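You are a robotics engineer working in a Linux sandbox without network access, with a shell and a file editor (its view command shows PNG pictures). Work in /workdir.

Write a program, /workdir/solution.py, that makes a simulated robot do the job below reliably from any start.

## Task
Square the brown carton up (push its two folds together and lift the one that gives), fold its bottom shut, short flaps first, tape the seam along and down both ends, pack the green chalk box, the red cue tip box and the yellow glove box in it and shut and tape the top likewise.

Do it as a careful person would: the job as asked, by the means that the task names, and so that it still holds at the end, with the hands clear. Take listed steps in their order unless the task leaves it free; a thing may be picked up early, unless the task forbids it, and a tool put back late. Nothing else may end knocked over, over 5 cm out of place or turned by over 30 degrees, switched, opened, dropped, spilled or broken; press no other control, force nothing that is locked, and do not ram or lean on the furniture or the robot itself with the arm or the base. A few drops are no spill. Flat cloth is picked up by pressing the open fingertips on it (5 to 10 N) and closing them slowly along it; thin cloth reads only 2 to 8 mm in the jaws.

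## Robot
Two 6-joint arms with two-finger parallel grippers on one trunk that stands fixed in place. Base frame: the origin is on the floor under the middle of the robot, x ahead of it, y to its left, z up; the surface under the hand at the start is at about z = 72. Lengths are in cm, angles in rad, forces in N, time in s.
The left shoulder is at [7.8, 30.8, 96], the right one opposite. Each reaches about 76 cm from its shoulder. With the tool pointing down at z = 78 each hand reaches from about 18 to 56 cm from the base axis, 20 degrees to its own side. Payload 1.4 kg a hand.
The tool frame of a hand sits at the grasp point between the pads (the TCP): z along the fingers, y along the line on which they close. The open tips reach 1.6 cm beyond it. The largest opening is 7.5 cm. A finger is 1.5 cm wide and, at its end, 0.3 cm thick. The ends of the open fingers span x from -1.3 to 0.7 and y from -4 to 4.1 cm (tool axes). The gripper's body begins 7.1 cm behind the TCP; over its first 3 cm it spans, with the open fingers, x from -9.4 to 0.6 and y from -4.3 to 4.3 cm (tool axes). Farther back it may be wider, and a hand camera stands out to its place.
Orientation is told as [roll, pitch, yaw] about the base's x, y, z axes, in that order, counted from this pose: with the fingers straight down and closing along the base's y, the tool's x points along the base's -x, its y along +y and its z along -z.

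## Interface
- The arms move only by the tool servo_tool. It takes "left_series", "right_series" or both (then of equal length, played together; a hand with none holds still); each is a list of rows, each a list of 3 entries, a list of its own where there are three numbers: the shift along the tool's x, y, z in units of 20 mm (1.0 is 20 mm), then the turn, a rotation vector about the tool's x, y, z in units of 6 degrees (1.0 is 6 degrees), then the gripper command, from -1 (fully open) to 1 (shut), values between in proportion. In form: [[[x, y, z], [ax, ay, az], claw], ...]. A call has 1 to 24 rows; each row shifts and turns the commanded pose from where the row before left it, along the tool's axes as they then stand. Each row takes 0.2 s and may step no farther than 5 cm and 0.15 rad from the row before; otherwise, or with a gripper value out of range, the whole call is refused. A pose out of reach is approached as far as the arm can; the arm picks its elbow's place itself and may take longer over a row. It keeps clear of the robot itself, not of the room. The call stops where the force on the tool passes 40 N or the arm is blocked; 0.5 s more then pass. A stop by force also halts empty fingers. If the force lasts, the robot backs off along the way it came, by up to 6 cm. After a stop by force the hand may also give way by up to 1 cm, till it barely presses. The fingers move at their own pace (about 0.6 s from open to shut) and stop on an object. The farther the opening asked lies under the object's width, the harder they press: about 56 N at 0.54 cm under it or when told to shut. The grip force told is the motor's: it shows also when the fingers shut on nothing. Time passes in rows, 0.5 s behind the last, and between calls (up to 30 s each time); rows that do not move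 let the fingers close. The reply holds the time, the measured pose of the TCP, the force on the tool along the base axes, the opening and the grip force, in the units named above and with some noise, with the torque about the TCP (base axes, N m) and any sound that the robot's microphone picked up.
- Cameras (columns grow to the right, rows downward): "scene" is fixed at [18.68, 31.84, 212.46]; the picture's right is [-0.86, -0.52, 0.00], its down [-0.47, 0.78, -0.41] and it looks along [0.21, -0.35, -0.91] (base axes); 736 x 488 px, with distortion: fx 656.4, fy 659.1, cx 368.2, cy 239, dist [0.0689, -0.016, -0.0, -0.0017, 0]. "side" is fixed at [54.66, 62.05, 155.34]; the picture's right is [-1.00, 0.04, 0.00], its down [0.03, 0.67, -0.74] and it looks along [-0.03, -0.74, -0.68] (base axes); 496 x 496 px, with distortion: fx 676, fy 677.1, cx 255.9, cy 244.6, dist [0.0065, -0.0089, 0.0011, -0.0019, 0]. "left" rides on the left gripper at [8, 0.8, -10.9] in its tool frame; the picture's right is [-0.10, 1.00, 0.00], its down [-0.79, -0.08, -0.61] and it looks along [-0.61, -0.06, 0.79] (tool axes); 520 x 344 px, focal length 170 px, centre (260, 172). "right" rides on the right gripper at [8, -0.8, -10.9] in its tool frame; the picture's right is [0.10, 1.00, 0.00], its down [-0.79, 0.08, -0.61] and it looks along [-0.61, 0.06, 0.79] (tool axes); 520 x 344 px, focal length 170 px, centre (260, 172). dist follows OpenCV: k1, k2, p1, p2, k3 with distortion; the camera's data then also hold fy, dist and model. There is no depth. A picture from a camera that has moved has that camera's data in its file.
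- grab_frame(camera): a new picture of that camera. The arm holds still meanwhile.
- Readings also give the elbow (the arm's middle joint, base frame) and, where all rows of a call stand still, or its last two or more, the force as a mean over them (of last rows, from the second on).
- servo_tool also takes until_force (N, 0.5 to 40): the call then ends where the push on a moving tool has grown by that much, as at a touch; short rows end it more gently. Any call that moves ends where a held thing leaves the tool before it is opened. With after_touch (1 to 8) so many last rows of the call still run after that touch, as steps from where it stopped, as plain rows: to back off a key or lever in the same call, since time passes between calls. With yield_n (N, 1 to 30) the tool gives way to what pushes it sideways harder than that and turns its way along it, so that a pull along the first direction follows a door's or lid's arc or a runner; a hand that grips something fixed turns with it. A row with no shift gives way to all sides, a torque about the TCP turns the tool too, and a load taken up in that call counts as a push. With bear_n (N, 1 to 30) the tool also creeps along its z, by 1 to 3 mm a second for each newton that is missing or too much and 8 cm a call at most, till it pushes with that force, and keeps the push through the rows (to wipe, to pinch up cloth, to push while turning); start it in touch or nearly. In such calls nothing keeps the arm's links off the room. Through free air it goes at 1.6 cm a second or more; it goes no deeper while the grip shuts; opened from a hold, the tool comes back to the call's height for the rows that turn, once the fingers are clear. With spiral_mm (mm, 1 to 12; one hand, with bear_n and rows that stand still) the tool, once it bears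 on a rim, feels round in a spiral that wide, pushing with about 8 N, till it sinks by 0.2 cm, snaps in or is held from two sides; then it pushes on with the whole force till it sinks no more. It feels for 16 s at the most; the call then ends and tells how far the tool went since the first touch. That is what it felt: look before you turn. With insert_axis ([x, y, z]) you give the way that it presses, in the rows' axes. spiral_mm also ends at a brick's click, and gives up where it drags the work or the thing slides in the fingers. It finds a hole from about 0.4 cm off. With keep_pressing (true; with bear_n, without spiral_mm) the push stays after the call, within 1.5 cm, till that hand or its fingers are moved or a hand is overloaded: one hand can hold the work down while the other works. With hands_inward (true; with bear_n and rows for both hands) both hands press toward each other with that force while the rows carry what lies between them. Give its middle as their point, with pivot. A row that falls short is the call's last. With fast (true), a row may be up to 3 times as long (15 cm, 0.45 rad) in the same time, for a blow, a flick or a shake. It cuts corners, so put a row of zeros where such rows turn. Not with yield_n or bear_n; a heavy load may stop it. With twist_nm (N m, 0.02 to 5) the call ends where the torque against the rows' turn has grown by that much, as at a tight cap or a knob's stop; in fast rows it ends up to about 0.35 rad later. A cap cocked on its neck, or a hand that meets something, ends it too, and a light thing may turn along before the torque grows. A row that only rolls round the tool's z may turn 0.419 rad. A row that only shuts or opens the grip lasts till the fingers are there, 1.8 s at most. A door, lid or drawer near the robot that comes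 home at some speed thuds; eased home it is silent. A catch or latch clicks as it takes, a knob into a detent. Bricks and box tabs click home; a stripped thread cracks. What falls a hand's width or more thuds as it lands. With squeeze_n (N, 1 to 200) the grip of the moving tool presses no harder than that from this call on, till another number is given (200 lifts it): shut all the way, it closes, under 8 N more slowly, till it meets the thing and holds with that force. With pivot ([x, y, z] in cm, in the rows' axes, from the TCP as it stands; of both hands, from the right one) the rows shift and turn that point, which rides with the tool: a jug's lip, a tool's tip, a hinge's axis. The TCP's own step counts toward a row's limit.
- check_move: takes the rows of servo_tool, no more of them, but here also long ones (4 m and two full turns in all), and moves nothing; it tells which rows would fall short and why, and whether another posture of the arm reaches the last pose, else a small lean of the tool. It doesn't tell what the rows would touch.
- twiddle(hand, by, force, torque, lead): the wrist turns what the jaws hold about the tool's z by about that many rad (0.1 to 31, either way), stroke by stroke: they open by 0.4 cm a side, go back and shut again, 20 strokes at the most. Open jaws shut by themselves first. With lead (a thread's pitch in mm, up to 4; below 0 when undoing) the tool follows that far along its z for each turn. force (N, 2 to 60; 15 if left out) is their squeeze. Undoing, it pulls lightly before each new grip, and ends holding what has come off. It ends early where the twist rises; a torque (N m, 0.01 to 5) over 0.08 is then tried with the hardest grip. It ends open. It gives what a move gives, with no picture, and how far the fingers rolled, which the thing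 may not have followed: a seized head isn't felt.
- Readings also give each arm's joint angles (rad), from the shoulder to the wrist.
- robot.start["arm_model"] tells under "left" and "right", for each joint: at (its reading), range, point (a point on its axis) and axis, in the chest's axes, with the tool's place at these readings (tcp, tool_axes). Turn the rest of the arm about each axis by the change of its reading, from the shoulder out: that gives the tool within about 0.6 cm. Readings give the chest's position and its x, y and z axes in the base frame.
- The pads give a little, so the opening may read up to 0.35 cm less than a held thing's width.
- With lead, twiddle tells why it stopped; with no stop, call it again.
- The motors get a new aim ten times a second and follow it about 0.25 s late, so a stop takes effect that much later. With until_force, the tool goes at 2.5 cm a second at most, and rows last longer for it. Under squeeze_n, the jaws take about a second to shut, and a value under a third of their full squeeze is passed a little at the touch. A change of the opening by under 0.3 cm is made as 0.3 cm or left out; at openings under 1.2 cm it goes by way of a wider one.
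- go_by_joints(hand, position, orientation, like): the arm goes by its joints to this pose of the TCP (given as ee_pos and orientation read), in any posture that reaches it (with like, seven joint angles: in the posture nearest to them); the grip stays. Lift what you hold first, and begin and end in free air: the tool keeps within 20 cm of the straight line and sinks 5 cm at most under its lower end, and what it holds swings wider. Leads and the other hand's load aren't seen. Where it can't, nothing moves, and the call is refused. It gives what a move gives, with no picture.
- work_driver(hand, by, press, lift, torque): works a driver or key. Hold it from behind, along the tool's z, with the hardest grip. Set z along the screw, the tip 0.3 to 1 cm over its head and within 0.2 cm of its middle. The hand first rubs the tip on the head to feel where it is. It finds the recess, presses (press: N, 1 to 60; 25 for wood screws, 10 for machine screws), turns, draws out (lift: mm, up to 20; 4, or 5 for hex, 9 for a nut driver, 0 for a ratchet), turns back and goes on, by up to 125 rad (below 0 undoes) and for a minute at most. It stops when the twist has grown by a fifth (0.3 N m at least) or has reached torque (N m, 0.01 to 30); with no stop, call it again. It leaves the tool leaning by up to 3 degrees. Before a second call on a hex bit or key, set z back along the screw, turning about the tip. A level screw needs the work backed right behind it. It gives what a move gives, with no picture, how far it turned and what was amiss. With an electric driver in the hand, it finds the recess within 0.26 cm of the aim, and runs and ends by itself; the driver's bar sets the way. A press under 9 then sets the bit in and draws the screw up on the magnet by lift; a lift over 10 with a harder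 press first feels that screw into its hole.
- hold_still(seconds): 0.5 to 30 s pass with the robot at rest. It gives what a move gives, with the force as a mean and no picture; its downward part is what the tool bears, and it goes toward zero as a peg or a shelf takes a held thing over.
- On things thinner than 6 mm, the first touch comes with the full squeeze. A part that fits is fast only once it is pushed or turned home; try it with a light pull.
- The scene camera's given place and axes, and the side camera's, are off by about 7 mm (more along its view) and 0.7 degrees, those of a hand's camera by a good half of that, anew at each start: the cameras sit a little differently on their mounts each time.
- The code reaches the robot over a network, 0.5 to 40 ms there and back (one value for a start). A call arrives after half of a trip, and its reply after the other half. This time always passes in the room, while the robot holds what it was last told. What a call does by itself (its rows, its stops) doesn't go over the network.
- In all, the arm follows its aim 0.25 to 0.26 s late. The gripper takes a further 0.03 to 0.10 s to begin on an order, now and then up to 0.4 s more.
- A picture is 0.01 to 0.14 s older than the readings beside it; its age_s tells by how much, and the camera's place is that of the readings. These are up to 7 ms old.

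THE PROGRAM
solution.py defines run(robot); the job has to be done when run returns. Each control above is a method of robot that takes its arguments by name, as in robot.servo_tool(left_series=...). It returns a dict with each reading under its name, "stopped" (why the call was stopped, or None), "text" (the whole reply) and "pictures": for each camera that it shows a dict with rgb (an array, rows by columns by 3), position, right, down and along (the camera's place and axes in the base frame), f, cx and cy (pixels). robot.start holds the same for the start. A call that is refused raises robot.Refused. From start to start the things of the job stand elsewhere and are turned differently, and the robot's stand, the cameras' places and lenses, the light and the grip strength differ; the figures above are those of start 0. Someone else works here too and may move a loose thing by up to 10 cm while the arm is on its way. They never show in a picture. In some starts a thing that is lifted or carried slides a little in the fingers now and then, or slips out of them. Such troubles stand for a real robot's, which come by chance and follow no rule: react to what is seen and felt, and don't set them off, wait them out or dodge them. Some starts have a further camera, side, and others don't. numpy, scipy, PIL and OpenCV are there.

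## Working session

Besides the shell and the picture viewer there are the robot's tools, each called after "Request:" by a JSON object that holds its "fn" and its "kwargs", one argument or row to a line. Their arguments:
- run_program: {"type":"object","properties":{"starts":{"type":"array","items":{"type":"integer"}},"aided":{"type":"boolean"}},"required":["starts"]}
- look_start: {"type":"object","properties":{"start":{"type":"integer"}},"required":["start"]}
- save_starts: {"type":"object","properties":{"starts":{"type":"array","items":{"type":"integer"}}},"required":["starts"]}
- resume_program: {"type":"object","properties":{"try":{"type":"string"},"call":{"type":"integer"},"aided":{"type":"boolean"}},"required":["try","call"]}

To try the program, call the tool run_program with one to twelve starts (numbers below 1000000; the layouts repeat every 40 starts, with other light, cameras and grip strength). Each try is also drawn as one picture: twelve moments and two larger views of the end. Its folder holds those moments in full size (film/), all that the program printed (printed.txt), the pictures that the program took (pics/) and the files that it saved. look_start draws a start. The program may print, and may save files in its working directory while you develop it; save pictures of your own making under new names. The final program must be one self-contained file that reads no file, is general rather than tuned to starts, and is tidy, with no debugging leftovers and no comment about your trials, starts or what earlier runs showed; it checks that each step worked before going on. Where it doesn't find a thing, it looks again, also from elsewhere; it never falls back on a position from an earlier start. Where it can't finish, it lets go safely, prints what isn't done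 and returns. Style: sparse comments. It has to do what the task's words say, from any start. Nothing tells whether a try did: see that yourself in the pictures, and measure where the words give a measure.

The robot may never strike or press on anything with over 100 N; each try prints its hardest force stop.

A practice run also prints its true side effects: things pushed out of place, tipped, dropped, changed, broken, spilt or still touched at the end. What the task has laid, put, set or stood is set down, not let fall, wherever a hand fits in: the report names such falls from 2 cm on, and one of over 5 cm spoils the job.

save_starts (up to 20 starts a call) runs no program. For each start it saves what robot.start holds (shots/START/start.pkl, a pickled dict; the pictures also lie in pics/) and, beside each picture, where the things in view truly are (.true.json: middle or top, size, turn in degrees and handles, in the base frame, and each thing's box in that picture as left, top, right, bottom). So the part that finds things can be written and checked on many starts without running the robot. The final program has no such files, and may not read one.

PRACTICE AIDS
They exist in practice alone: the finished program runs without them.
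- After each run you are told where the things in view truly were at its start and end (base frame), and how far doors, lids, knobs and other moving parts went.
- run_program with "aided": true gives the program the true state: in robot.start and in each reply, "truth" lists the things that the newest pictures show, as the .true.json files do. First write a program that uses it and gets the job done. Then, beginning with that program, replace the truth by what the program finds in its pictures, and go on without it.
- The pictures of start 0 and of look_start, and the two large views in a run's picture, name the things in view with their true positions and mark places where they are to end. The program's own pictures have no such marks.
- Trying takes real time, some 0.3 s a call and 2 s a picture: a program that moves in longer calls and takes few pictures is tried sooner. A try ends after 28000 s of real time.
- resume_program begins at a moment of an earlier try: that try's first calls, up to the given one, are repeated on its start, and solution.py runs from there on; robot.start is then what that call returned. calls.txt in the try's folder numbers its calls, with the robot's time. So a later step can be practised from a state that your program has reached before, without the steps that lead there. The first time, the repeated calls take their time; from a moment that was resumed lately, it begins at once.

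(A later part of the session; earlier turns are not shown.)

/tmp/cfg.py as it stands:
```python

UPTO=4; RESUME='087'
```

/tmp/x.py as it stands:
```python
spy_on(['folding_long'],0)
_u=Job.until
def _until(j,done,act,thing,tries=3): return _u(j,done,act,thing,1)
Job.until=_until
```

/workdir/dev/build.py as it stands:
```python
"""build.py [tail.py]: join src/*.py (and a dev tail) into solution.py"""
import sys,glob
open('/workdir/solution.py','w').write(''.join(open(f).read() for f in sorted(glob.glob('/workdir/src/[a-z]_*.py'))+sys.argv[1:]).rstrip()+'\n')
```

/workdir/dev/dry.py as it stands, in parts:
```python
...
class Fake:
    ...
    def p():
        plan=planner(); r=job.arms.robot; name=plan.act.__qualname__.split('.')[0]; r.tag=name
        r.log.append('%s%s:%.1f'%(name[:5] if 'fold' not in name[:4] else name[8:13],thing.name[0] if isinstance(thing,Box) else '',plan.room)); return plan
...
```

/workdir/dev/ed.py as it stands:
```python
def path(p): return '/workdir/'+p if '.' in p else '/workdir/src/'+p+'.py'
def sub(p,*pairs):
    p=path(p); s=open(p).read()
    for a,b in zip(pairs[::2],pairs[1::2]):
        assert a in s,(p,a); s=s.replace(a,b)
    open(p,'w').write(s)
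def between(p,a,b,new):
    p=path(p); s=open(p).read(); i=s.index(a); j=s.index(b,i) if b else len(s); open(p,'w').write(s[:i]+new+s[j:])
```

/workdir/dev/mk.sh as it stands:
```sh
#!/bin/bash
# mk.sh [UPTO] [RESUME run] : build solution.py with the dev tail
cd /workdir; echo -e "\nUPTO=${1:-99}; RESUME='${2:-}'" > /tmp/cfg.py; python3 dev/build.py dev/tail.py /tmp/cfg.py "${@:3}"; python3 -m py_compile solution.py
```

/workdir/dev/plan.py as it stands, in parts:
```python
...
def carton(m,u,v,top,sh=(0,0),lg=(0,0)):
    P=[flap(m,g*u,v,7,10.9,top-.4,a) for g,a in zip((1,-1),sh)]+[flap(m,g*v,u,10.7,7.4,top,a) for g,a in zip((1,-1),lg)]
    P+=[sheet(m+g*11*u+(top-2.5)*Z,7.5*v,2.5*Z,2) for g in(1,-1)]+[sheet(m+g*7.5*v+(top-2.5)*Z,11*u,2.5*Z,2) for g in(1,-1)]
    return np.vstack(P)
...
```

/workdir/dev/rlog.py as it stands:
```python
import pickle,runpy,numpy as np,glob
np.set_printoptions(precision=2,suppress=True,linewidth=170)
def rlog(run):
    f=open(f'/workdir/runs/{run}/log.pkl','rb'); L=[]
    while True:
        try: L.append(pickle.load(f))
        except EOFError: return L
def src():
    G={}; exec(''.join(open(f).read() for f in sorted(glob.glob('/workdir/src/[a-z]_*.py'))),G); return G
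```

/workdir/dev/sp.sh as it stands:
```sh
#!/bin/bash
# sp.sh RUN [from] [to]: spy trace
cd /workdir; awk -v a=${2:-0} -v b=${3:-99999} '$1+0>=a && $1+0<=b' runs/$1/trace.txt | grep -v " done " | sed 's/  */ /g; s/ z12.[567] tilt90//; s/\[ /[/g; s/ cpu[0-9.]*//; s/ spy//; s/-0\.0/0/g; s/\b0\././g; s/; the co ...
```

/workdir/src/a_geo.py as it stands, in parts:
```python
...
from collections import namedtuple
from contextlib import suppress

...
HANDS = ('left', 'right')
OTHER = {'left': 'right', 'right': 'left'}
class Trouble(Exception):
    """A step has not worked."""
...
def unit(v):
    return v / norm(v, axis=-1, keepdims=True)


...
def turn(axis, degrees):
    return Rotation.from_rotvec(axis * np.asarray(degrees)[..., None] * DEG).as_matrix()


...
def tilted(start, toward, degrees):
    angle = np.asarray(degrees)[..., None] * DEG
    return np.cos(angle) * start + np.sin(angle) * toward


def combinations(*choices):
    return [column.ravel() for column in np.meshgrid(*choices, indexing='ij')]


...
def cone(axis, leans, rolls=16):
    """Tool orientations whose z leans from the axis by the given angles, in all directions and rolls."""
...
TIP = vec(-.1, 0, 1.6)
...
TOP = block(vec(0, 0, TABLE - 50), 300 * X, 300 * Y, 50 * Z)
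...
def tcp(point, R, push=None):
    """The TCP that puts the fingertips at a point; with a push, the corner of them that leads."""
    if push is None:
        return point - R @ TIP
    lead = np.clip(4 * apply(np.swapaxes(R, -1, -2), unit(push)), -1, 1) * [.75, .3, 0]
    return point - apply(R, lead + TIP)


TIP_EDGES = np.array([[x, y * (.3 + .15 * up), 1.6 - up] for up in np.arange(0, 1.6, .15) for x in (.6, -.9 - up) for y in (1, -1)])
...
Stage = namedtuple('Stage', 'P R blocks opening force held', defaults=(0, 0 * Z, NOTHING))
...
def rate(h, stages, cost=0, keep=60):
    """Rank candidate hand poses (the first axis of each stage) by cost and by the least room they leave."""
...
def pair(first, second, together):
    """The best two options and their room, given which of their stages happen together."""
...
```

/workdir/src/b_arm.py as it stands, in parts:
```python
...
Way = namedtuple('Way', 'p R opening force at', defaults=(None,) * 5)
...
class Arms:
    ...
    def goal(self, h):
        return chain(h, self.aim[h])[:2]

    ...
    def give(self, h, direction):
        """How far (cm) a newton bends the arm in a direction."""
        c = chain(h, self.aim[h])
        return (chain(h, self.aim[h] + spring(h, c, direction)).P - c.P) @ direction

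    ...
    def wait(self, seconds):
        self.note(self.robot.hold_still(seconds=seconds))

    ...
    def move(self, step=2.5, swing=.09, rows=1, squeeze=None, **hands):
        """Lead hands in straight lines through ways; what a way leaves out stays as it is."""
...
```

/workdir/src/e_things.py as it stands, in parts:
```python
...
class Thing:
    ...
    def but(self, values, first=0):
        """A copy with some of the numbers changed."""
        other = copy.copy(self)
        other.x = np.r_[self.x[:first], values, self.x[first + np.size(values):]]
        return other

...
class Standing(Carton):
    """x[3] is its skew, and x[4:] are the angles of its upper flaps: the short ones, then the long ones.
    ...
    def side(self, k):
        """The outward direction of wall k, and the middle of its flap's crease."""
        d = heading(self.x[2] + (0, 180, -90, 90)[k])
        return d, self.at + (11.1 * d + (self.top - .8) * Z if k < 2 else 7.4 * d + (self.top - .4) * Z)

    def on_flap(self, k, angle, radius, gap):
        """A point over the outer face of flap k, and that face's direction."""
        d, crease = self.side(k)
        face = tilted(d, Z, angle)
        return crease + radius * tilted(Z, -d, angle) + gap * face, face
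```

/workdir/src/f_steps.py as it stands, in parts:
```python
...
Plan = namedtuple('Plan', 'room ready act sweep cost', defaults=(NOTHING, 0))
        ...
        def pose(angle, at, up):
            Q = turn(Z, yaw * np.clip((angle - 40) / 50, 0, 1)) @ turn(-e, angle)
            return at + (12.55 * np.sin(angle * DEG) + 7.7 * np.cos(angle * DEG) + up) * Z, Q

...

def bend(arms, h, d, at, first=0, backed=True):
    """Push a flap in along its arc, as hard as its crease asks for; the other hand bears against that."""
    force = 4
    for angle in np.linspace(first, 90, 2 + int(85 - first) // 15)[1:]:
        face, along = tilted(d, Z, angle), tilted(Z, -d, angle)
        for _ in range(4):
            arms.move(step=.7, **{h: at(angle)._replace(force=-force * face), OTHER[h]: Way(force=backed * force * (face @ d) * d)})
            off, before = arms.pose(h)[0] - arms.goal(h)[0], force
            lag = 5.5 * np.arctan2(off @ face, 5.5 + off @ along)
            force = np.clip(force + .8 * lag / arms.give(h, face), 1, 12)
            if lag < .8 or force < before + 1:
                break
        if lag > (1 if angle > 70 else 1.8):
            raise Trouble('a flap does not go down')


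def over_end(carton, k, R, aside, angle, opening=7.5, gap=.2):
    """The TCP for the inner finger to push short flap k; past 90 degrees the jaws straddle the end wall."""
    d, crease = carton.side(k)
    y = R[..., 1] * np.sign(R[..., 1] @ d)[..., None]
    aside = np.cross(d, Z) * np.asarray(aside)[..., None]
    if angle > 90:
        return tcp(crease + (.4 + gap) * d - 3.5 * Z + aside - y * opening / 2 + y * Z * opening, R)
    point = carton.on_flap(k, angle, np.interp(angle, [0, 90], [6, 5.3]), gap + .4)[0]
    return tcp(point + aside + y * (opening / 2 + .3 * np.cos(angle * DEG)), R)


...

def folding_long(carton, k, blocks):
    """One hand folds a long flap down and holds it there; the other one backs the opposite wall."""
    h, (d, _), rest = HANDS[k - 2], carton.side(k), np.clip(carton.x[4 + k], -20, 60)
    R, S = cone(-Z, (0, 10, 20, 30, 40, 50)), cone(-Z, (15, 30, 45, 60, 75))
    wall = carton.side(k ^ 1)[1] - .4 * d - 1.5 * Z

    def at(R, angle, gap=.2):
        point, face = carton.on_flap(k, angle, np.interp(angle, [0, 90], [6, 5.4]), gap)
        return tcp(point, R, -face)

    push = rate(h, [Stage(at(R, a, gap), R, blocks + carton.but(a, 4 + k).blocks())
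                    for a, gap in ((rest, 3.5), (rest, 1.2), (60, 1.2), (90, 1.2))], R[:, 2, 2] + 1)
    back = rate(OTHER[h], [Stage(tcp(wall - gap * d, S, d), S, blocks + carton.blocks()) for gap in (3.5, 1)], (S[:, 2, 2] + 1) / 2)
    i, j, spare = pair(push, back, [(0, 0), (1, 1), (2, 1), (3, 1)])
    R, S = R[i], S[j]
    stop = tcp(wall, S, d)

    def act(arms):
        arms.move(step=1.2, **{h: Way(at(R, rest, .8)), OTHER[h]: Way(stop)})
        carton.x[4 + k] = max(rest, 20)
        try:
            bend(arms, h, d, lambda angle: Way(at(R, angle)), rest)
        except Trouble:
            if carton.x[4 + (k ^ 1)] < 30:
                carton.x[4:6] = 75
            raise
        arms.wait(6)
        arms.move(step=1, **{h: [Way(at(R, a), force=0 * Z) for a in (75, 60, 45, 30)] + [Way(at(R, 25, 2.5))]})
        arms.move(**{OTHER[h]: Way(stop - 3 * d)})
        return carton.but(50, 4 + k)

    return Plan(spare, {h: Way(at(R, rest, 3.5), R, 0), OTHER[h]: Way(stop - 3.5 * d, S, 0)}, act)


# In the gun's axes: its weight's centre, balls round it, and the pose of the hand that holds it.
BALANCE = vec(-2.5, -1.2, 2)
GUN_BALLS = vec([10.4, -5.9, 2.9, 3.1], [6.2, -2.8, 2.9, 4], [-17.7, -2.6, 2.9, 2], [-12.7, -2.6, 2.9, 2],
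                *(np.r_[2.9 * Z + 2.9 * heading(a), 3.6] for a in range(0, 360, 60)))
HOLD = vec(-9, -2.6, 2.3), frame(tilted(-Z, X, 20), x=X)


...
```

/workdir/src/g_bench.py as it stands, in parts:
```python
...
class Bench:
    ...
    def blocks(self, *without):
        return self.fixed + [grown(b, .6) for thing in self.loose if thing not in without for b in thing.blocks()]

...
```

```bash
cd /workdir && dev/sp.sh 088_start10; ls runs/088_start10/spy* | tr '\n' ' ' | sed 's/runs.088_start10.//g'
```

```text
 180 340 STEP 3 folding its bottom shut
 180 340 plan folding_long left right room2.8
 187 354 see carton off0.9 [49.5 -8.1 137.1 -.5 92.0 92.0 2.7 -1.9] err [.1 .5 -1.9 1.1 2.4 .8 1.2 -2.3] f0.86/.7
 187 354 plan folding_long left right room2.7
 189 359 ACT folding_long
 191 360 [-.2 .4 1.9] [-1 89 91 1 0] l[0 -8.5 22.8] lag[.0 .2 -.9] F[-11 -5 3] w0.0 r[.0 8.7 15.8] lag[.2 .2 .0] F[7 7 1] w0.0
 193 361 [.6 -.1 7.9] [-2 89 91 4 0] z14.0 tilt102 l[.1 -6.9 22.3] lag[.3 -.3 -1.1] F[-7 -9 2] w0.0 r[.1 8.7 15.5] lag[.3 .2 -.3] F[6 9 0] w0.0
 195 362 [.6 -.1 7.9] [-2 89 91 4 1] z14.0 tilt102 l[.1 -7.1 21.4] lag[.3 -1.8 -1.4] F[-8 -11 2] w0.0 r[.1 8.6 15.5] lag[.2 .2 -.2] F[2 8 0] w0.0
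 197 363 [.6 -.1 7.9] [-2 89 91 3 1] z14.0 tilt102 l[.3 -7.1 20.9] lag[.5 -1.8 -1.9] F[-7 -12 1] w0.0 r[.1 8.6 15.5] lag[.2 .2 -.2] F[5 10 0] w0.0
 199 364 [.6 -.1 7.9] [-3 89 91 3 1] z14.0 tilt102 l[.3 -7.0 20.9] lag[.5 -1.7 -1.9] F[-6 -12 1] w0.0 r[.1 8.6 15.6] lag[.2 .1 -.2] F[5 10 0] w0.0
 201 365 [.4 .2 4.9] [-2 89 91 2 1] z13.5 tilt98 l[.5 -7.1 19.5] lag[.7 -2.8 -2.3] F[-6 -12 4] w0.0 r[.2 8.8 15.6] lag[.3 .3 -.2] F[5 11 0] w0.0
 203 366 [.7 .9 3.9] [0 89 91 2 1] l[1.0 -7.1 17.7] lag[1.1 -3.6 -3.0] F[-5 -12 2] w0.0 r[.5 9.1 15.8] lag[.7 .6 .0] F[4 10 2] w0.0
 205 367 [.5 1.2 2.9] [-2 89 91 1 1] l[1.1 -7.0 16.6] lag[1.3 -4.2 -2.7] F[-5 -10 1] w0.0 r[.7 9.5 15.8] lag[.8 .9 0] F[4 8 2] w0.0
 207 368 [.1 1.5 1.9] [-2 89 91 2 1] l[.5 -6.7 16.6] lag[.6 -4.8 -1.5] F[-5 -10 3] w0.0 r[.5 9.7 15.8] lag[.6 1.2 0] F[4 8 2] w0.0
 210 378 [.2 .5 2.9] [-2 89 91 1 1] l[-.3 -8.3 24.6] lag[0 -.4 .4] F[10 5 -2] w0.0 r[.3 9.1 15.7] lag[.4 .5 -.1] F[5 5 0] w0.0
 212 379 [.2 .5 2.9] [-2 89 91 1 1] l[-.2 -8.3 24.4] lag[.1 -.3 .2] F[10 5 -2] w0.0 r[-.1 11.9 15.4] lag[.0 .4 -.4] F[-6 -4 -2] w0.0
 217 384 see carton off1.3 [48.9 -8.1 140.2 -2.6 92.0 92.0 .7 -1.9] err [-.1 .3 .2 -.2 2.5 .9 -.7 -3.4] f0.97/2.1
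 217 384 STOPPED it does not get there
spy0191_side.jpg spy0193_side.jpg spy0195_side.jpg spy0197_side.jpg spy0199_side.jpg spy0201_side.jpg spy0203_side.jpg spy0205_side.jpg spy0207_side.jpg spy0210_side.jpg spy0212_side.jpg 
```

```bash
cd /workdir && cat dev/mont.py | head -20; python3 dev/mont.py 3 1300 runs/088_start10/spy0191_side.jpg runs/088_start10/spy0193_side.jpg runs/088_start10/spy0207_side.jpg
```

```text
#!/usr/bin/env python3
"""mont.py cols scale file[:x0,y0,x1,y1] ... -> v/a.jpg"""
import sys,pickle,os,numpy as np,cv2
os.system("rm -f /workdir/v/a.jpg")
cols=int(sys.argv[1]); wid=int(sys.argv[2]); ims=[]
for a in sys.argv[3:]:
    f,*c=a.split(":"); import glob; f=f if os.path.exists(f) else sorted(glob.glob(f))[0]
    im=pickle.load(open(f,'rb'))['pic']['rgb'][...,::-1] if f.endswith('pkl') else cv2.imread(f)
    if c: x0,y0,x1,y1=map(int,c[0].split(',')); im=im[y0:y1,x0:x1]
    k=wid/im.shape[1]; im=cv2.resize(np.ascontiguousarray(im),None,fx=k,fy=k,interpolation=cv2.INTER_CUBIC if k>1 else cv2.INTER_AREA)
    g=float(os.environ.get('G',1)); im=(255*(im/255.)**g).astype(np.uint8)
    cv2.putText(im,os.path.basename(f)[:-4],(3,14),0,0.5,(255,255,0),1); ims.append(im)
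rows=[]
for i in range(0,len(ims),cols):
    r=ims[i:i+cols]; H=max(m.shape[0] for m in r); W=np.zeros((H,wid*cols,3),np.uint8)
    for j,m in enumerate(r): W[:m.shape[0],j*wid:j*wid+m.shape[1]]=m[:,:wid]
    rows.append(W)
cv2.imwrite('/workdir/v/a.jpg',np.vstack(rows),[1,90])
```

View /workdir/v/a.jpg

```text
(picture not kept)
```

```bash
cd /workdir && sed -n '/^FINGER\|^TIP\|^def tcp\|^def nose\|^def skin\|^def cone\|^def near\|^Stage/,$p' src/a_geo.py | head -175
```

```text
def cone(axis, leans, rolls=16):
    """Tool orientations whose z leans from the axis by the given angles, in all directions and rolls."""
    base, found = frame(axis, x=vec(1, .01, .02)), []
    for lean in leans:
        for way in np.linspace(0, 360, max(1, round(24 * np.sin(lean * DEG))), endpoint=False):
            found.append(base @ turn(heading(way), lean) @ spin(2, np.arange(rolls) * 2 * np.pi / rolls))
    return np.concatenate(found)


def near(R, most):
    """Orientations within so many degrees of R, and what share of that each is off."""
    grid = np.transpose(combinations(*[np.linspace(-1, 1, 9)] * 3))
    grid = grid[norm(grid, axis=1) <= 1]
    return R @ turn(grid, most), norm(grid, axis=1)


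def place(P, R, points):
    return P[..., None, :] + points @ np.swapaxes(R, -1, -2)


def block(middle, a, b, c):
    """A box given by its middle and three half edges."""
    return np.array([middle, a, b, c], float)


def grown(b, margin):
    return np.vstack([b[0], b[1:] + margin * unit(b[1:])])


SIGNS = np.array([[1, i, j, k] for i in (-1, 1) for j in (-1, 1) for k in (-1, 1)], float)


def distance(points, blocks):
    """From each point to the nearest block; below zero inside one."""
    flat = points.reshape(-1, 3).T.astype(np.float32)
    best = np.full(flat.shape[1], 99, np.float32)
    for b in np.asarray(blocks, np.float32):
        half = norm(b[1:], axis=1, keepdims=True)
        d = abs(b[1:] / half @ (flat - b[0][:, None])) - half
        best = np.minimum(best, np.sqrt((np.maximum(d, 0) ** 2).sum(0)) + np.minimum(d.max(0), 0))
    return best.reshape(points.shape[:-1])


# ---------------------------------------------------------------- the arms' model

SIDE = {'left': -1, 'right': 1}
BASE = {h: vec(6, -30 * SIDE[h], 96) for h in HANDS}
LOW = vec(-1.6, -1.536, .035, -1.536, .035, -2.059)
HIGH = vec(1.35, 2.059, 3.054, 1.536, 3.107, 2.059)
# Set by the calibration: true less read joint angles, and how far each arm's base lies from its place.
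OFFSET = {h: np.zeros(6) for h in HANDS}
SHIFT = {h: np.zeros(3) for h in HANDS}
STIFFNESS = vec(80, 80, 80, 10, 10, 10)
FRICTION = vec(.42, .9, .65, .7, .6, .6) * DEG
FRICTION_LOADED = vec(.4, 1., 1.2, 1.3, 1.2, 1.3) * DEG
UPPER, FORE, WRIST, TOOL = 26.4, vec(24.5, 0, 6), 7.4, vec(4.4, 0, 16.63)
AHEAD = spin(1, np.pi / 2)
TIP = vec(-.1, 0, 1.6)
PLATE = block(vec(-5.3, 0, 82.6), 20 * X, 42 * Y, 2.3 * Z)
TRUNK = [PLATE] + [block(BASE[h] - 5.6 * Z, 3.3 * X, 3.3 * Y, 10 * Z) for h in HANDS]
TOP = block(vec(0, 0, TABLE - 50), 300 * X, 300 * Y, 50 * Z)

# Balls (x, y, z, radius) round the robot's parts.
HAND_BALLS = vec([0, 0, 0, 1.2], [-1.5, 0, -3.5, 2.5], [-2, 2, -8, 2.6], [-2, -2, -8, 2.6], [-7, 2, -8, 2.6],
                 [-7, -2, -8, 2.6], [-4.4, 0, -12.5, 3.2], [8, 0, -10.9, 2.6], [4, 0, -10, 2.6])
FORE_BALLS = vec([0, 0, 0, 5.5], [3.5, 0, 3.5, 4.6], [10, 0, 5.5, 4.6], [15, 0, 6.5, 4], [19.5, 0, 7, 4],
                 [24.5, 0, 6, 5.5])
WRIST_BALLS = vec([3.7, 0, 4.4, 3.9], [7.7, 0, 6.8, 3.7], [7, 0, -.3, 3.4])
UPPER_BALLS = vec([0, 0, -8, 4], [0, 0, -15, 4])
GUARD_FINGER = vec([-.4, 0, .3, 0], [-.3, .5, -2.7, 0], [-.3, 1.6, -5.6, 0], [-4.8, 1.6, -5.5, 0], [-8.4, 1.4, -6, 0])
GUARD_BODY = vec([-7.9, 3.1, -7.8, 0], [-.7, 2.9, -7.2, 0], [-3.6, 3, -8.1, 0], [8.9, .9, -12.3, 0], [3, .7, -12.6, 0],
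                 [-4.4, 0, -16.63, 2.2])
BODY_BALLS = vec(*([x, y, -8.6, 1.6] for x in (-7.9, -4.4, -.9) for y in (-2.8, 0, 2.8)), [-4.4, 0, -12.5, 3.3],
                 [8, .6, -11.2, 1.8], [8, -.6, -11.2, 1.8], [5.3, 0, -11.2, 1], [2.6, 0, -11.2, 1])
FINGER_BALLS = vec([.3, .15, 1.3, .3], [-.7, .15, 1.3, .3], [.2, .3, -.4, .4], [0, .45, -2.2, .55], [0, .55, -4, .65],
                   [0, .65, -5.8, .75], [-1.9, .3, 0, .4], [-3.2, .4, -1.4, .5], [-4.5, .45, -2.7, .55],
                   [-6.5, .55, -3.6, .65], [-8.7, .6, -4.6, .7], [-8.7, .65, -6.3, .75])
NOTHING = np.zeros((0, 4))

Chain = namedtuple('Chain', 'P R turret upper fore wrist shoulder elbow bend cuff')


def chain(h, Q):
    g, q = SIDE[h], np.moveaxis(Q, -1, 0)
    turret, pitch = spin(2, g * q[0]), q[1] + q[2] - np.pi / 2
    upper, fore, wrist = (turret @ spin(1, a) for a in (q[1], pitch, pitch + q[3]))
    shoulder = BASE[h] + SHIFT[h] + 2 * turret[..., 0]
    elbow = shoulder + UPPER * upper[..., 2]
    bend = elbow + fore @ FORE
    cuff = bend + WRIST * wrist[..., 0]
    R = wrist @ spin(2, -g * (q[4] - np.pi / 2)) @ spin(0, g * q[5]) @ AHEAD
    return Chain(cuff + R @ TOOL, R, turret, upper, fore, wrist, shoulder, elbow, bend, cuff)


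def slack(h, Q):
    return np.minimum(Q - OFFSET[h] - LOW, HIGH - Q + OFFSET[h]).min(-1)


def limited(h, Q, margin=0):
    return np.clip(Q, LOW + OFFSET[h] + margin, HIGH + OFFSET[h] - margin)


def joints(h, P, R):
    """Inverse kinematics: the joint angles, and the margin (rad) to their limits and to full stretch."""
    g, fore = SIDE[h], norm(FORE)
    W = P - R @ TOOL - BASE[h] - SHIFT[h]
    swing = np.arctan2(W[..., 1], W[..., 0])
    N = spin(2, -swing) @ R @ AHEAD.T
    yaw, roll = np.arcsin(np.clip(N[..., 1, 0], -1, 1)), np.arctan2(-N[..., 1, 2], N[..., 1, 1])
    pitch = (np.arctan2(-N[..., 2, 0], N[..., 0, 0]) + 2) % (2 * np.pi) - 2
    r, z = np.hypot(W[..., 0], W[..., 1]) - 2 - WRIST * np.cos(pitch), W[..., 2] + WRIST * np.sin(pitch)
    span = np.hypot(r, z)
    knee = np.arccos(np.clip((span ** 2 - UPPER ** 2 - fore ** 2) / (2 * UPPER * fore), -1, 1))
    lift = np.arctan2(r, z) - np.arctan2(fore * np.sin(knee), UPPER + fore * np.cos(knee))
    knee = knee + np.arctan2(FORE[2], FORE[0])
    Q = np.stack([g * swing, lift, knee, pitch - lift - knee + np.pi / 2, np.pi / 2 - g * yaw, g * roll], -1)
    return Q, np.minimum(slack(h, Q), (UPPER + fore - span) / 8)


def spring(h, c, force, moment=0):
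    """How far the soft joints must be led ahead for the tool to exert a force and a moment about the TCP."""
    y = c.turret[..., 1]
    axes = np.stack([SIDE[h] * c.turret[..., 2], y, y, y, -SIDE[h] * c.wrist[..., 2], SIDE[h] * c.R[..., 2]], -2)
    arms = c.P[..., None, :] - np.stack([BASE[h] + 0 * c.P, c.shoulder, c.elbow, c.bend, c.cuff, c.cuff], -2)
    torques = np.cross(arms / 100, force[..., None, :]) + (moment + 0 * force)[..., None, :]
    return (axes * torques).sum(-1) / STIFFNESS


def balls(P, R, local):
    centres = place(P, R, local[:, :3])
    return np.concatenate([centres, np.broadcast_to(local[:, 3:], centres.shape[:-1] + (1,))], -1)


def links(c):
    return np.concatenate([balls(c.elbow, c.fore, FORE_BALLS), balls(c.bend, c.wrist, WRIST_BALLS),
                           balls(c.elbow, c.upper, UPPER_BALLS)], -2)


def hull(c, held=NOTHING):
    return np.concatenate([balls(c.P, c.R, np.vstack([HAND_BALLS, held])), links(c)], -2)


def skin(c, opening, held=NOTHING):
    finger = FINGER_BALLS + [0, opening / 2, 0, 0]
    return balls(c.P, c.R, np.vstack([finger, finger * [1, -1, 1, 1], BODY_BALLS, held]))


def room(B, blocks):
    return (distance(B[..., :3], blocks) - B[..., 3]).min(-1)


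def apart(A, B):
    gaps = norm(A[..., :, None, :3] - B[..., None, :, :3], axis=-1) - A[..., :, None, 3] - B[..., None, :, 3]
    return gaps.min((-1, -2))


def guard(h, Q, opening):
    """The room left before the robot, going by its readings, refuses to come nearer to its own trunk."""
    c, half = chain(h, Q - OFFSET[h]), np.vstack([GUARD_FINGER + [0, opening / 2, 0, 0], GUARD_BODY])
    hand = balls(c.P - SHIFT[h], c.R, np.vstack([half, half[:-1] * [1, -1, 1, 1]]))
    return np.minimum(room(hand, TRUNK), distance(c.bend - SHIFT[h], [PLATE]) - 3.3) - 3.6


def tcp(point, R, push=None):
    """The TCP that puts the fingertips at a point; with a push, the corner of them that leads."""
    if push is None:
        return point - R @ TIP
    lead = np.clip(4 * apply(np.swapaxes(R, -1, -2), unit(push)), -1, 1) * [.75, .3, 0]
    return point - apply(R, lead + TIP)


TIP_EDGES = np.array([[x, y * (.3 + .15 * up), 1.6 - up] for up in np.arange(0, 1.6, .15) for x in (.6, -.9 - up) for y in (1, -1)])


def nose(R, push, below):
```

```bash
cd /workdir && sed -n '/^def nose/,$p' src/a_geo.py; sed -n '/^def frame/,/^def cone/p' src/a_geo.py
```

```text
def nose(R, push, below):
    """Where shut fingertips meet the edge of a low thing: from the TCP, over their lowest corner, and how vague that is."""
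    points = TIP_EDGES @ np.swapaxes(R, -1, -2)
    height = points[..., 2] - points[..., 2].min(-1, keepdims=True)
    weight = np.exp(points @ push / .025) * (height < below)
    weight /= weight.sum(-1, keepdims=True)
    mean = (weight * height).sum(-1)
    return (weight[..., None] * points).sum(-2), mean, np.sqrt((weight * (height - mean[..., None]) ** 2).sum(-1))


Stage = namedtuple('Stage', 'P R blocks opening force held', defaults=(0, 0 * Z, NOTHING))
Options = namedtuple('Options', 'index room cost hulls')


def worth(spare):
    return np.minimum(spare, 2.5) + 30 * np.minimum(spare - .3, 0)


def rate(h, stages, cost=0, keep=60):
    """Rank candidate hand poses (the first axis of each stage) by cost and by the least room they leave."""
    n = max(len(s.P) if s.P.ndim > 1 else 1 for s in stages)
    found = [joints(h, np.broadcast_to(s.P, (n, 3)), np.broadcast_to(s.R, (n, 3, 3))) for s in stages]
    index, cost = np.arange(n), cost + np.zeros(n)
    spare = np.minimum(3, 10 * np.min([margin for _, margin in found], 0))

    def prune(most):
        order = np.argsort(cost[index] - worth(spare))[:most]
        order = order[spare[order] > min(0, spare.max() - .5)]
        return index[order], spare[order]

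    led = []
    index, spare = prune(n)
    for s, (Q, _) in zip(stages, found):
        led.append(Q.copy())
        if s.force.any():
            led[-1][index] += spring(h, chain(h, Q[index]), s.force)
            spare = np.minimum(spare, np.minimum(10 * slack(h, led[-1][index]), guard(h, led[-1][index], s.opening)) + .5)
        spare = np.minimum(spare, guard(h, Q[index], s.opening))
    for s, (Q, _) in zip(stages, found):
        index, spare = prune(1500)
        c = chain(h, Q[index])
        spare = np.minimum(spare, np.minimum(room(links(c), s.blocks), 3 * room(skin(c, s.opening, s.held), s.blocks)))
    index, spare = prune(keep)
    return Options(index, spare, cost[index], [hull(chain(h, Q[index]), s.held) for s, Q in zip(stages, led)])


def pair(first, second, together):
    """The best two options and their room, given which of their stages happen together."""
    gap = np.min([apart(first.hulls[i][:, None], second.hulls[j][None]) for i, j in together], 0)
    a, b = first.room[:, None], second.room[None]
    spare = np.minimum(gap - 1, np.minimum(a, b))
    value = worth(spare) + .1 * (a + b) + .03 * np.minimum(gap, 8) - first.cost[:, None] - second.cost
    i, j = np.unravel_index(value.argmax(), value.shape)
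    return first.index[i], second.index[j], spare[i, j]
def frame(z, x=None, y=None):
    z = unit(z)
    y = unit(np.cross(z, np.cross(y, z) if x is None else x))
    return np.stack(np.broadcast_arrays(np.cross(y, z), y, z), -1)


def cone(axis, leans, rolls=16):
```

```bash
cd /workdir && dev/py - <<'E'
from ed import *
sub('a_geo','''TIP_EDGES = np.array([[x, y * (.3 + .15 * up), 1.6 - up] for up in np.arange(0, 1.6, .15) for x in (.6, -.9 - up) for y in (1, -1)])
''','''TIP_EDGES = np.array([[x, y * (.3 + .15 * up), 1.6 - up] for up in np.arange(0, 4, .15) for x in (.6, -.9 - up) for y in (1, -1)])


def jut(R, face, along, span):
    """How far shut fingers stand out from their tips toward a sheet that ends so far beyond these."""
    points = (TIP_EDGES - TIP) @ np.swapaxes(R, -1, -2)
    return np.where(points @ along < span, -points @ face, 0).max(-1)
''')
between('f_steps','def bend(','def over_end(','''def bend(arms, h, d, at, first=0, backed=True):
    """Push a flap in along its arc, as hard as its crease asks for; the other hand bears against that."""
    force = 4
    for angle in np.linspace(first, 90, 2 + int(85 - first) // 15)[1:]:
        way, face, along = at(angle), tilted(d, Z, angle), tilted(Z, -d, angle)
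        push = -face if way.force is None else way.force
        for _ in range(4):
            arms.move(step=.7, **{h: way._replace(force=force * push), OTHER[h]: Way(force=-backed * force * (push @ d) * d)})
            off, before = arms.pose(h)[0] - arms.goal(h)[0], force
            lag = 5.5 * np.arctan2(-off @ push, 5.5 + off @ along)
            force = np.clip(force + .8 * lag / arms.give(h, unit(push)) / (push @ push), 1, 12)
            if lag < .8 or force < before + 1:
                break
        if lag > (1 if angle > 70 else 1.8) or norm(off) > 3.5:
            raise Trouble('a flap does not go down')


''')
between('f_steps','def folding_long(','# In the gun','''def folding_long(carton, k, blocks):
    """One hand folds a long flap down and holds it there; the other one backs the opposite wall.

    The finger leans over the flap's edge and so bears down on it, since a level push would tip the carton."""
    h, (d, _), rest = HANDS[k - 2], carton.side(k), np.clip(carton.x[4 + k], -20, 60)
    R, S = cone(-Z, (0, 10, 20, 30, 40, 50)), cone(-Z, (15, 30, 45, 60, 75))
    wall = carton.side(k ^ 1)[1] - .4 * d - 1.5 * Z

    def at(R, back, angle, gap=.2):
        R = turn(np.cross(Z, d), back * np.clip((angle - 15) / 75, 0, 1)) @ R
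        (point, face), along = carton.on_flap(k, angle, 5.3, gap), tilted(Z, -d, angle)
        less, out, more = (jut(R, face, along, span)[..., None] for span in (1, 2.2, 2.8))
        return Way(tcp(point + out * face, R), R, 0, -face - (more - less) / 1.8 * along)

    i, back = combinations(range(len(R)), (0, 20, 40))
    R, slope = R[i], -at(R, 0, 0).force[i, 2]
    push = rate(h, [Stage(*at(R, back, a, gap)[:2], blocks + carton.but(a, 4 + k).blocks())
                    for a, gap in ((rest, 3.5), (rest, 1.2), (60, 1.2), (90, 1.2))],
                R[:, 2, 2] + 1 + back / 80 + 10 * np.maximum(abs(slope - .85) - .25, 0))
    backs = rate(OTHER[h], [Stage(tcp(wall - gap * d, S, d), S, blocks + carton.blocks()) for gap in (3.5, 1)], (S[:, 2, 2] + 1) / 2)
    i, j, spare = pair(push, backs, [(0, 0), (1, 1), (2, 1), (3, 1)])
    hand, S = partial(at, R[i], back[i]), S[j]
    stop = tcp(wall, S, d)

    def act(arms):
        arms.move(step=1.2, **{h: Way(hand(rest, .8).p), OTHER[h]: Way(stop)})
        carton.x[4 + k] = max(rest, 20)
        try:
            bend(arms, h, d, hand, rest)
        except Trouble:
            if carton.x[4 + (k ^ 1)] < 30:
                carton.x[4:6] = 75
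            raise
        arms.wait(6)
        arms.move(step=1, **{h: [hand(a, gap)._replace(force=0 * Z) for a, gap in ((75, .2), (60, .2), (45, .2), (30, .2), (25, 2.5))]})
        arms.move(**{OTHER[h]: Way(stop - 3 * d)})
        return carton.but(50, 4 + k)

    return Plan(spare, {h: hand(rest, 3.5), OTHER[h]: Way(stop - 3.5 * d, S, 0)}, act)


''')
E
head -20 src/a_geo.py | grep import; sed -i 's/^from contextlib import suppress/from contextlib import suppress\nfrom functools import partial/' src/a_geo.py; sed -n '/^def turn/,/^def frame/p' src/a_geo.py | head -30
cat > /tmp/t.py <<'E'
from dry import *
np.set_printoptions(precision=2,suppress=True,linewidth=200)
for T,E,phi in ((24,26,150),(29,21,143),(34,17,137),(39,14,135),(44,12,135),(41,29,139)):
  for up in (0,1):
    c=Standing([(T+E)/2**.5,(E-T)/2**.5,phi,0,92,92,0,0],up); s=''
    for k,cc in ((2,c),(3,c.but(50,6))):
        t=time.time(); p=folding_long(cc,k,[TOP]); w=p.ready[HANDS[k-2]]; d=c.side(k)[0]; F=np.array([np.cross(d,Z),d,Z])
        s+=' | %.1f z%s x%s slope%.2f %.1fs'%(p.room,F@w.R[:,2],F@w.R[:,0],-w.force[2],time.time()-t)
    print(T,up,s)
E
dev/py /tmp/t.py
```

```text
import copy
import itertools
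import re
from collections import namedtuple
from contextlib import suppress
import cv2
import numpy as np
from numpy.linalg import norm
from scipy.optimize import minimize
from scipy.sparse import coo_matrix
from scipy.sparse.csgraph import connected_components, dijkstra
from scipy.spatial.transform import Rotation
def turn(axis, degrees):
    return Rotation.from_rotvec(axis * np.asarray(degrees)[..., None] * DEG).as_matrix()


def apply(R, v):
    return (R @ v[..., None])[..., 0]


def tilted(start, toward, degrees):
    angle = np.asarray(degrees)[..., None] * DEG
    return np.cos(angle) * start + np.sin(angle) * toward


def combinations(*choices):
    return [column.ravel() for column in np.meshgrid(*choices, indexing='ij')]


def rotvec(R):
    return Rotation.from_matrix(R).as_rotvec()


def frame(z, x=None, y=None):
24 0  | 2.6 z[ 0.33 -0.09 -0.94] x[-0.47  0.85 -0.24] slope0.70 0.4s | 2.5 z[ 0.44 -0.25 -0.87] x[-0.07  0.95 -0.3 ] slope0.67 0.3s
24 1  | 2.6 z[ 0.09 -0.15 -0.98] x[-0.5   0.85 -0.17] slope0.71 0.3s | 2.5 z[ 0.44 -0.25 -0.87] x[-0.07  0.95 -0.3 ] slope0.67 0.3s
29 0  | 2.6 z[ 0.34 -0.04 -0.94] x[-0.57  0.79 -0.24] slope0.70 0.3s | 2.6 z[ 0.11 -0.14 -0.98] x[-0.6   0.78 -0.17] slope0.67 0.3s
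29 1  | 2.6 z[ 0.11 -0.14 -0.98] x[-0.6   0.78 -0.17] slope0.67 0.3s | 2.6 z[ 0.11 -0.14 -0.98] x[-0.6   0.78 -0.17] slope0.67 0.3s
34 0  | 2.6 z[ 0.34 -0.01 -0.94] x[-0.65  0.72 -0.24] slope0.68 0.3s | 2.7 z[-0.13 -0.12 -0.98] x[ 0.71  0.68 -0.17] slope0.61 0.3s
34 1  | 2.6 z[ 0.24 -0.25 -0.94] x[ 0.05  0.97 -0.24] slope0.60 0.3s | 2.7 z[-0.13 -0.12 -0.98] x[ 0.71  0.68 -0.17] slope0.61 0.3s
39 0  | 2.7 z[ 0.62  0.17 -0.77] x[-0.75  0.42 -0.51] slope0.61 0.3s | 2.7 z[-0.12 -0.12 -0.98] x[ 0.69  0.7  -0.17] slope0.63 0.3s
39 1  | 2.7 z[ 0.62  0.17 -0.77] x[-0.75  0.42 -0.51] slope0.61 0.3s | 2.7 z[-0.12 -0.12 -0.98] x[ 0.69  0.7  -0.17] slope0.63 0.3s
44 0  | 2.4 z[ 0.54 -0.34 -0.77] x[ 0.1   0.93 -0.35] slope0.60 0.3s | 2.7 z[-0.12 -0.12 -0.98] x[ 0.69  0.7  -0.17] slope0.63 0.3s
44 1  | 2.4 z[ 0.54 -0.34 -0.77] x[ 0.1   0.93 -0.35] slope0.60 0.3s | 2.7 z[-0.12 -0.12 -0.98] x[ 0.69  0.7  -0.17] slope0.63 0.3s
41 0  | 2.8 z[ 0.63  0.13 -0.77] x[-0.72  0.47 -0.51] slope0.61 0.3s | 2.5 z[-0.26 -0.23 -0.94] x[ 0.03  0.97 -0.24] slope0.63 0.3s
41 1  | 2.8 z[ 0.63  0.13 -0.77] x[-0.72  0.47 -0.51] slope0.61 0.3s | 2.8 z[-0.13 -0.12 -0.98] x[ 0.74  0.65 -0.17] slope0.60 0.3s
```

```bash
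cd /workdir && echo "spy_on(['folding_long'],0)
_u=Job.until
def _until(j,done,act,thing,tries=3): return _u(j,done,act,thing,2)
Job.until=_until" > /tmp/x.py && dev/mk.sh 4 087 dev/spy.py /tmp/x.py
```

```text
(no output)
```

Request:
{"fn": "resume_program", "kwargs": {
  "try": "087_start10",
  "call": 180,
  "aided": true
}}

```text
start 10: the program ran to its end; ended at 417 s after 69 calls; force stops 0; side effects: none; picture: runs/089_start10/film.png
truly, at the start (base frame, cm): brown carton middle [50.4, -13.1, 72.2], turned -128.0 degrees; green chalk box middle [60.7, 7.2, 73.4], turned 60.0 degrees; brown carton inside top [46.8, -10.4, 79.8], turned -128.0 degrees; red cue tip box middle [54.9, 15.9, 73.5], turned -138.0 degrees; yellow glove box middle [68.1, -2.9, 73.7], turned 166.0 degrees; brown carton back bottom flap middle [34.1, -19.4, 73.1], turned to 0.0 degrees (shut 90.0, open 0.0); brown carton back wall middle [41.1, -24.9, 73.1], turned to 178.0 degrees (shut 90.0, open 0.0); brown carton right bottom flap middle [32.2, -22.4, 72.4], turned to -0.0 degrees (shut 90.0, open 0.0); brown carton back top flap middle [48.1, -30.4, 73.1], turned to 0.0 degrees (shut 90.0, open 0.0); brown carton front bottom flap middle [43.4, -7.6, 72.2], turned to 0.0 degrees (shut 90.0, open 0.0); brown carton left bottom flap middle [45.8, -5.1, 72.8], turned to 0.0 degrees (shut 90.0, open 0.0); brown carton left wall middle [52.5, -10.4, 72.8], turned to 2.0 degrees (shut 90.0, open 0.0); red tape gun middle [28.0, -43.5, 74.9], turned -37.0 degrees; brown carton front top flap middle [57.3, -18.6, 72.2], turned to 0.0 degrees (shut 90.0, open 0.0); brown carton left top flap middle [59.2, -15.6, 72.8], turned to 0.0 degrees (shut 90.0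, open 0.0); carton leaflet middle [75.8, -37.8, 85.3], turned -136.0 degrees
truly, at the end (base frame, cm): brown carton middle [54.3, -3.1, 84.6], turned 142.0 degrees; green chalk box middle [60.7, 7.2, 73.4], turned 60.0 degrees; brown carton inside top [49.6, -9.2, 89.1], turned 142.0 degrees; red cue tip box middle [54.9, 15.9, 73.5], turned -138.0 degrees; yellow glove box middle [68.2, -2.7, 73.7], turned 165.0 degrees; brown carton right wall middle [40.5, -2.1, 84.6], turned to 87.4 degrees (shut 90.0, open 0.0); brown carton right bottom flap middle [43.5, -4.5, 89.3], turned to 89.6 degrees (shut 90.0, open 0.0); brown carton back bottom flap middle [46.2, -12.5, 92.1], turned to 50.4 degrees (shut 90.0, open 0.0); brown carton front bottom flap middle [52.5, -5.5, 92.0], turned to 52.3 degrees (shut 90.0, open 0.0); brown carton right top flap middle [40.6, -2.1, 76.2], turned to -0.0 degrees (shut 90.0, open 0.0); brown carton front top flap middle [54.3, -3.2, 75.8], turned to 2.1 degrees (shut 90.0, open 0.0); brown carton back wall middle [44.4, -14.8, 84.6], turned to 92.6 degrees (shut 90.0, open 0.0); brown carton left bottom flap middle [55.3, -13.4, 89.2], turned to 91.1 degrees (shut 90.0, open 0.0); brown carton back top flap middle [44.4, -14.7, 75.8], turned to 1.1 degrees (shut 90.0, open 0.0); brown carton left top flap middle [58.1, -15.9, 76.2], turned to -0.0 degrees (shut 90.0, open 0.0); red tape gun middle [28.0, -43.5, 74.9], turned -37.0 degrees
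truly, parts that move: brown carton back bottom flap turns from 90 (shut) to 0 (open) degrees: 0 at the start, 0 to 87.9 on the way, 50.4 at the end; brown carton back wall turns from 90 (shut) to 0 (open) degrees: 178 at the start, 91.8 to 178 on the way, 92.6 at the end; brown carton right bottom flap turns from 90 (shut) to 0 (open) degrees: -0 at the start, -0 to 90 on the way, 89.6 at the end; brown carton back top flap turns from 90 (shut) to 0 (open) degrees: 0 at the start, -1.9 to 1.2 on the way, 1.1 at the end; brown carton front bottom flap turns from 90 (shut) to 0 (open) degrees: 0 at the start, 0 to 90.3 on the way, 52.3 at the end; brown carton left bottom flap turns from 90 (shut) to 0 (open) degrees: 0 at the start, 0 to 91.2 on the way, 91.1 at the end; brown carton left wall turns from 90 (shut) to 0 (open) degrees: 2 at the start, 2 to 88.2 on the way, 87.4 at the end; brown carton front top flap turns from 90 (shut) to 0 (open) degrees: 0 at the start, 0 to 5.5 on the way, 2.1 at the end
END t417
```

```bash
cd /workdir && dev/sp.sh 089_start10 | sed 's/ w\.0//g' | cut -c1-150
```

```text
 180 340 STEP 3 folding its bottom shut
 180 340 plan folding_long left right room2.8
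 185 350 see carton off0.4 [49.2 -8.4 140.2 -2.0 92.0 92.0 2.7 -1.9] err [-.2 .3 1.2 -.4 2.4 .8 1.2 -2.3] f0.98/1.2
 185 350 ACT folding_long
 187 352 [-.4 .2 -1.2] [-1 89 91 1 0] l[-.2 -9.5 22.7] lag[-.2 .1 -.4] F[-12 -2 2] w0.0 r[0 8.6 15.6] lag[.5 .3 -.2] F[3 4 0] w0.0
 189 353 [-.3 .4 -.2] [-2 89 91 14 0] l[-.1 -7.3 22.4] lag[-.1 -.4 -.7] F[-10 -6 5] w0.0 r[-.3 8.3 15.7] lag[.3 .1 -.1] F[2 7 2] w0.0
 191 354 [-.3 .3 -.2] [-2 89 91 22 0] z12.8 tilt91 l[-.1 -6.1 22.4] lag[-.1 -.9 -.1] F[-9 -5 4] w0.0 r[-.3 8.3 15.7] lag[.3 .1 -.1] F[3 9 2] w0.0
 193 356 [-.3 .3 -.2] [-2 89 91 30 0] z12.8 tilt91 l[.0 -5.1 21.8] lag[.0 -1.2 .1] F[0 -6 2] w0.0 r[-.3 8.3 15.7] lag[.3 .1 -.1] F[4 9 2] w0.0
 195 356 [-.2 .4 -.2] [-1 89 91 31 0] z12.7 tilt91 l[.1 -5.0 21.6] lag[.1 -1.1 -.1] F[-6 -7 6] w0.0 r[-.3 8.3 15.7] lag[.3 .1 -.1] F[3 9 1] w0.0
 197 357 [-.3 .4 -.2] [-1 89 91 41 0] l[.1 -4.4 20.9] lag[.1 -1.3 .1] F[-4 -6 8] w0.0 r[-.3 8.3 15.6] lag[.3 .1 -.2] F[4 9 2] w0.0
 199 358 [-.3 .4 -.2] [-1 89 91 41 0] l[.2 -4.5 20.8] lag[.1 -1.3 .1] F[0 -6 6] w0.0 r[-.3 8.3 15.6] lag[.3 .1 -.2] F[3 9 2] w0.0
 201 359 [-.3 .4 -.2] [-1 89 91 53 0] l[.2 -3.9 20.1] lag[.2 -1.4 .4] F[1 -5 11] w0.0 r[-.3 8.3 15.6] lag[.3 .1 -.2] F[4 7 2] w0.0
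 203 360 [-.3 .4 -.2] [-1 89 91 69 0] l[.2 -3.4 19.2] lag[.2 -.9 -.5] F[-1 -5 11] w0.0 r[-.3 8.3 15.6] lag[.2 .0 -.1] F[4 8 2] w0.0
 205 361 [-.2 .3 -.2] [-1 90 91 90 0] l[.3 -3.2 17.9] lag[.3 -1.1 -.5] F[-1 0 9] w0.0 r[-.3 8.3 15.5] lag[.3 .1 -.2] F[3 5 1] w0.0
 208 371 [-.3 .3 -.2] [-1 89 91 52 0] l[.3 -8.0 22.1] lag[.3 -.1 -1.7] F[2 0 -4] w0.0 r[-.4 8.3 15.5] lag[.1 .1 -.3] F[3 4 1] w0.0
 210 372 [-.3 .3 -.2] [-1 89 91 52 0] l[.3 -8.1 22.3] lag[.3 -.1 -1.5] F[2 1 -4] w0.0 r[-1.0 11.1 15.5] lag[-.5 -.1 -.2] F[-2 -4 -2] w0.0
 215 378 see carton off0.2 [49.0 -8.5 140.1 -1.1 92.0 92.0 50.9 -1.9] err [-.2 .2 .1 .4 2.4 .8 -1.4 -2.3] f0.89/2.5
 215 378 plan folding_long right left room2.7
 221 392 see carton off0.5 [49.2 -8.5 139.1 -2.5 92.0 92.0 51.2 -1.9] err [.0 .2 -.9 -.9 2.4 .8 -1.1 -2.3] f0.89/1.6
 221 392 ACT folding_long
 223 393 [-.2 .5 .9] [-2 89 91 52 0] l[.5 -8.2 14.8] lag[.3 .2 -1.2] F[-10 -4 -1] w0.0 r[.1 10.2 22.9] lag[.1 -.2 0] F[3 7 -4] w0.0
 225 395 [-.4 .4 2.9] [-3 89 91 52 11] z12.9 tilt88 l[.4 -8.1 15.0] lag[.1 .3 -1.1] F[-6 -6 -4] w0.0 r[-.2 7.2 23.3] lag[-.2 -.3 .1] F[2 12 -3] w0.0
 227 396 [-.4 .2 2.9] [-2 89 91 52 19] z13.0 tilt87 l[.4 -8.3 14.9] lag[.1 .2 -1.1] F[-8 -7 -2] w0.0 r[-.1 5.9 23.1] lag[-.1 .3 .4] F[3 13 0] w0.0
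 229 397 [-.4 .1 2.9] [-2 89 91 52 26] l[.4 -8.3 15.0] lag[.2 .2 -1.1] F[-8 -6 -3] w0.0 r[-.1 5.5 22.4] lag[-.1 1.3 .4] F[4 14 0] w0.0
 231 398 [-.4 .1 2.9] [-2 89 91 52 27] l[.4 -8.2 15.0] lag[.1 .3 -1.1] F[-8 -7 -3] w0.0 r[-.1 5.4 22.1] lag[-.1 1.2 .2] F[2 13 2] w0.0
 233 399 [-.4 .2 2.9] [-2 89 91 52 35] l[.4 -8.1 15.0] lag[.1 .4 -1.1] F[-5 -9 0] w0.0 r[-.1 4.9 21.7] lag[-.1 .6 -.2] F[0 12 3] w0.0
 235 400 [-.4 .2 2.9] [-2 89 91 52 65] l[.4 -8.1 15.0] lag[.1 .4 -1.1] F[-5 -6 -3] w0.0 r[.0 3.2 19.7] lag[.0 .1 -1.1] F[4 13 2] w0.0
 237 401 [-.4 .2 2.9] [-2 89 91 52 75] l[.4 -8.2 14.9] lag[.1 .2 -1.1] F[-3 -4 -2] w0.0 r[0 3.0 18.9] lag[0 .6 -.4] F[0 6 6] w0.0
 239 402 [-.4 .2 2.9] [-2 89 91 52 83] l[.3 -8.4 15.0] lag[.1 .1 -1.1] F[-5 -3 -2] w0.0 r[.0 2.9 18.1] lag[.0 .8 .1] F[-1 1 9] w0.0
 242 412 [-.4 .2 2.9] [-2 89 91 52 50] l[.4 -8.4 15.0] lag[.1 .1 -1.1] F[-5 -1 -2] w0.0 r[-.1 8.1 23.5] lag[-.1 0 -.4] F[-3 -9 4] w0.0
 244 413 [-.4 .2 2.9] [-2 89 91 52 50] l[.2 -12.1 16.6] lag[-.1 -.6 .5] F[10 5 0] w0.0 r[0 8.1 23.4] lag[0 0 -.4] F[-4 -10 4] w0.0
 249 417 see carton off1.0 [49.2 -8.7 142.4 -1.9 92.0 92.0 50.2 48.7] err [-.1 .2 .4 .3 2.4 .9 -2.1 -1.7] f0.94/2.7
 249 417 END
```

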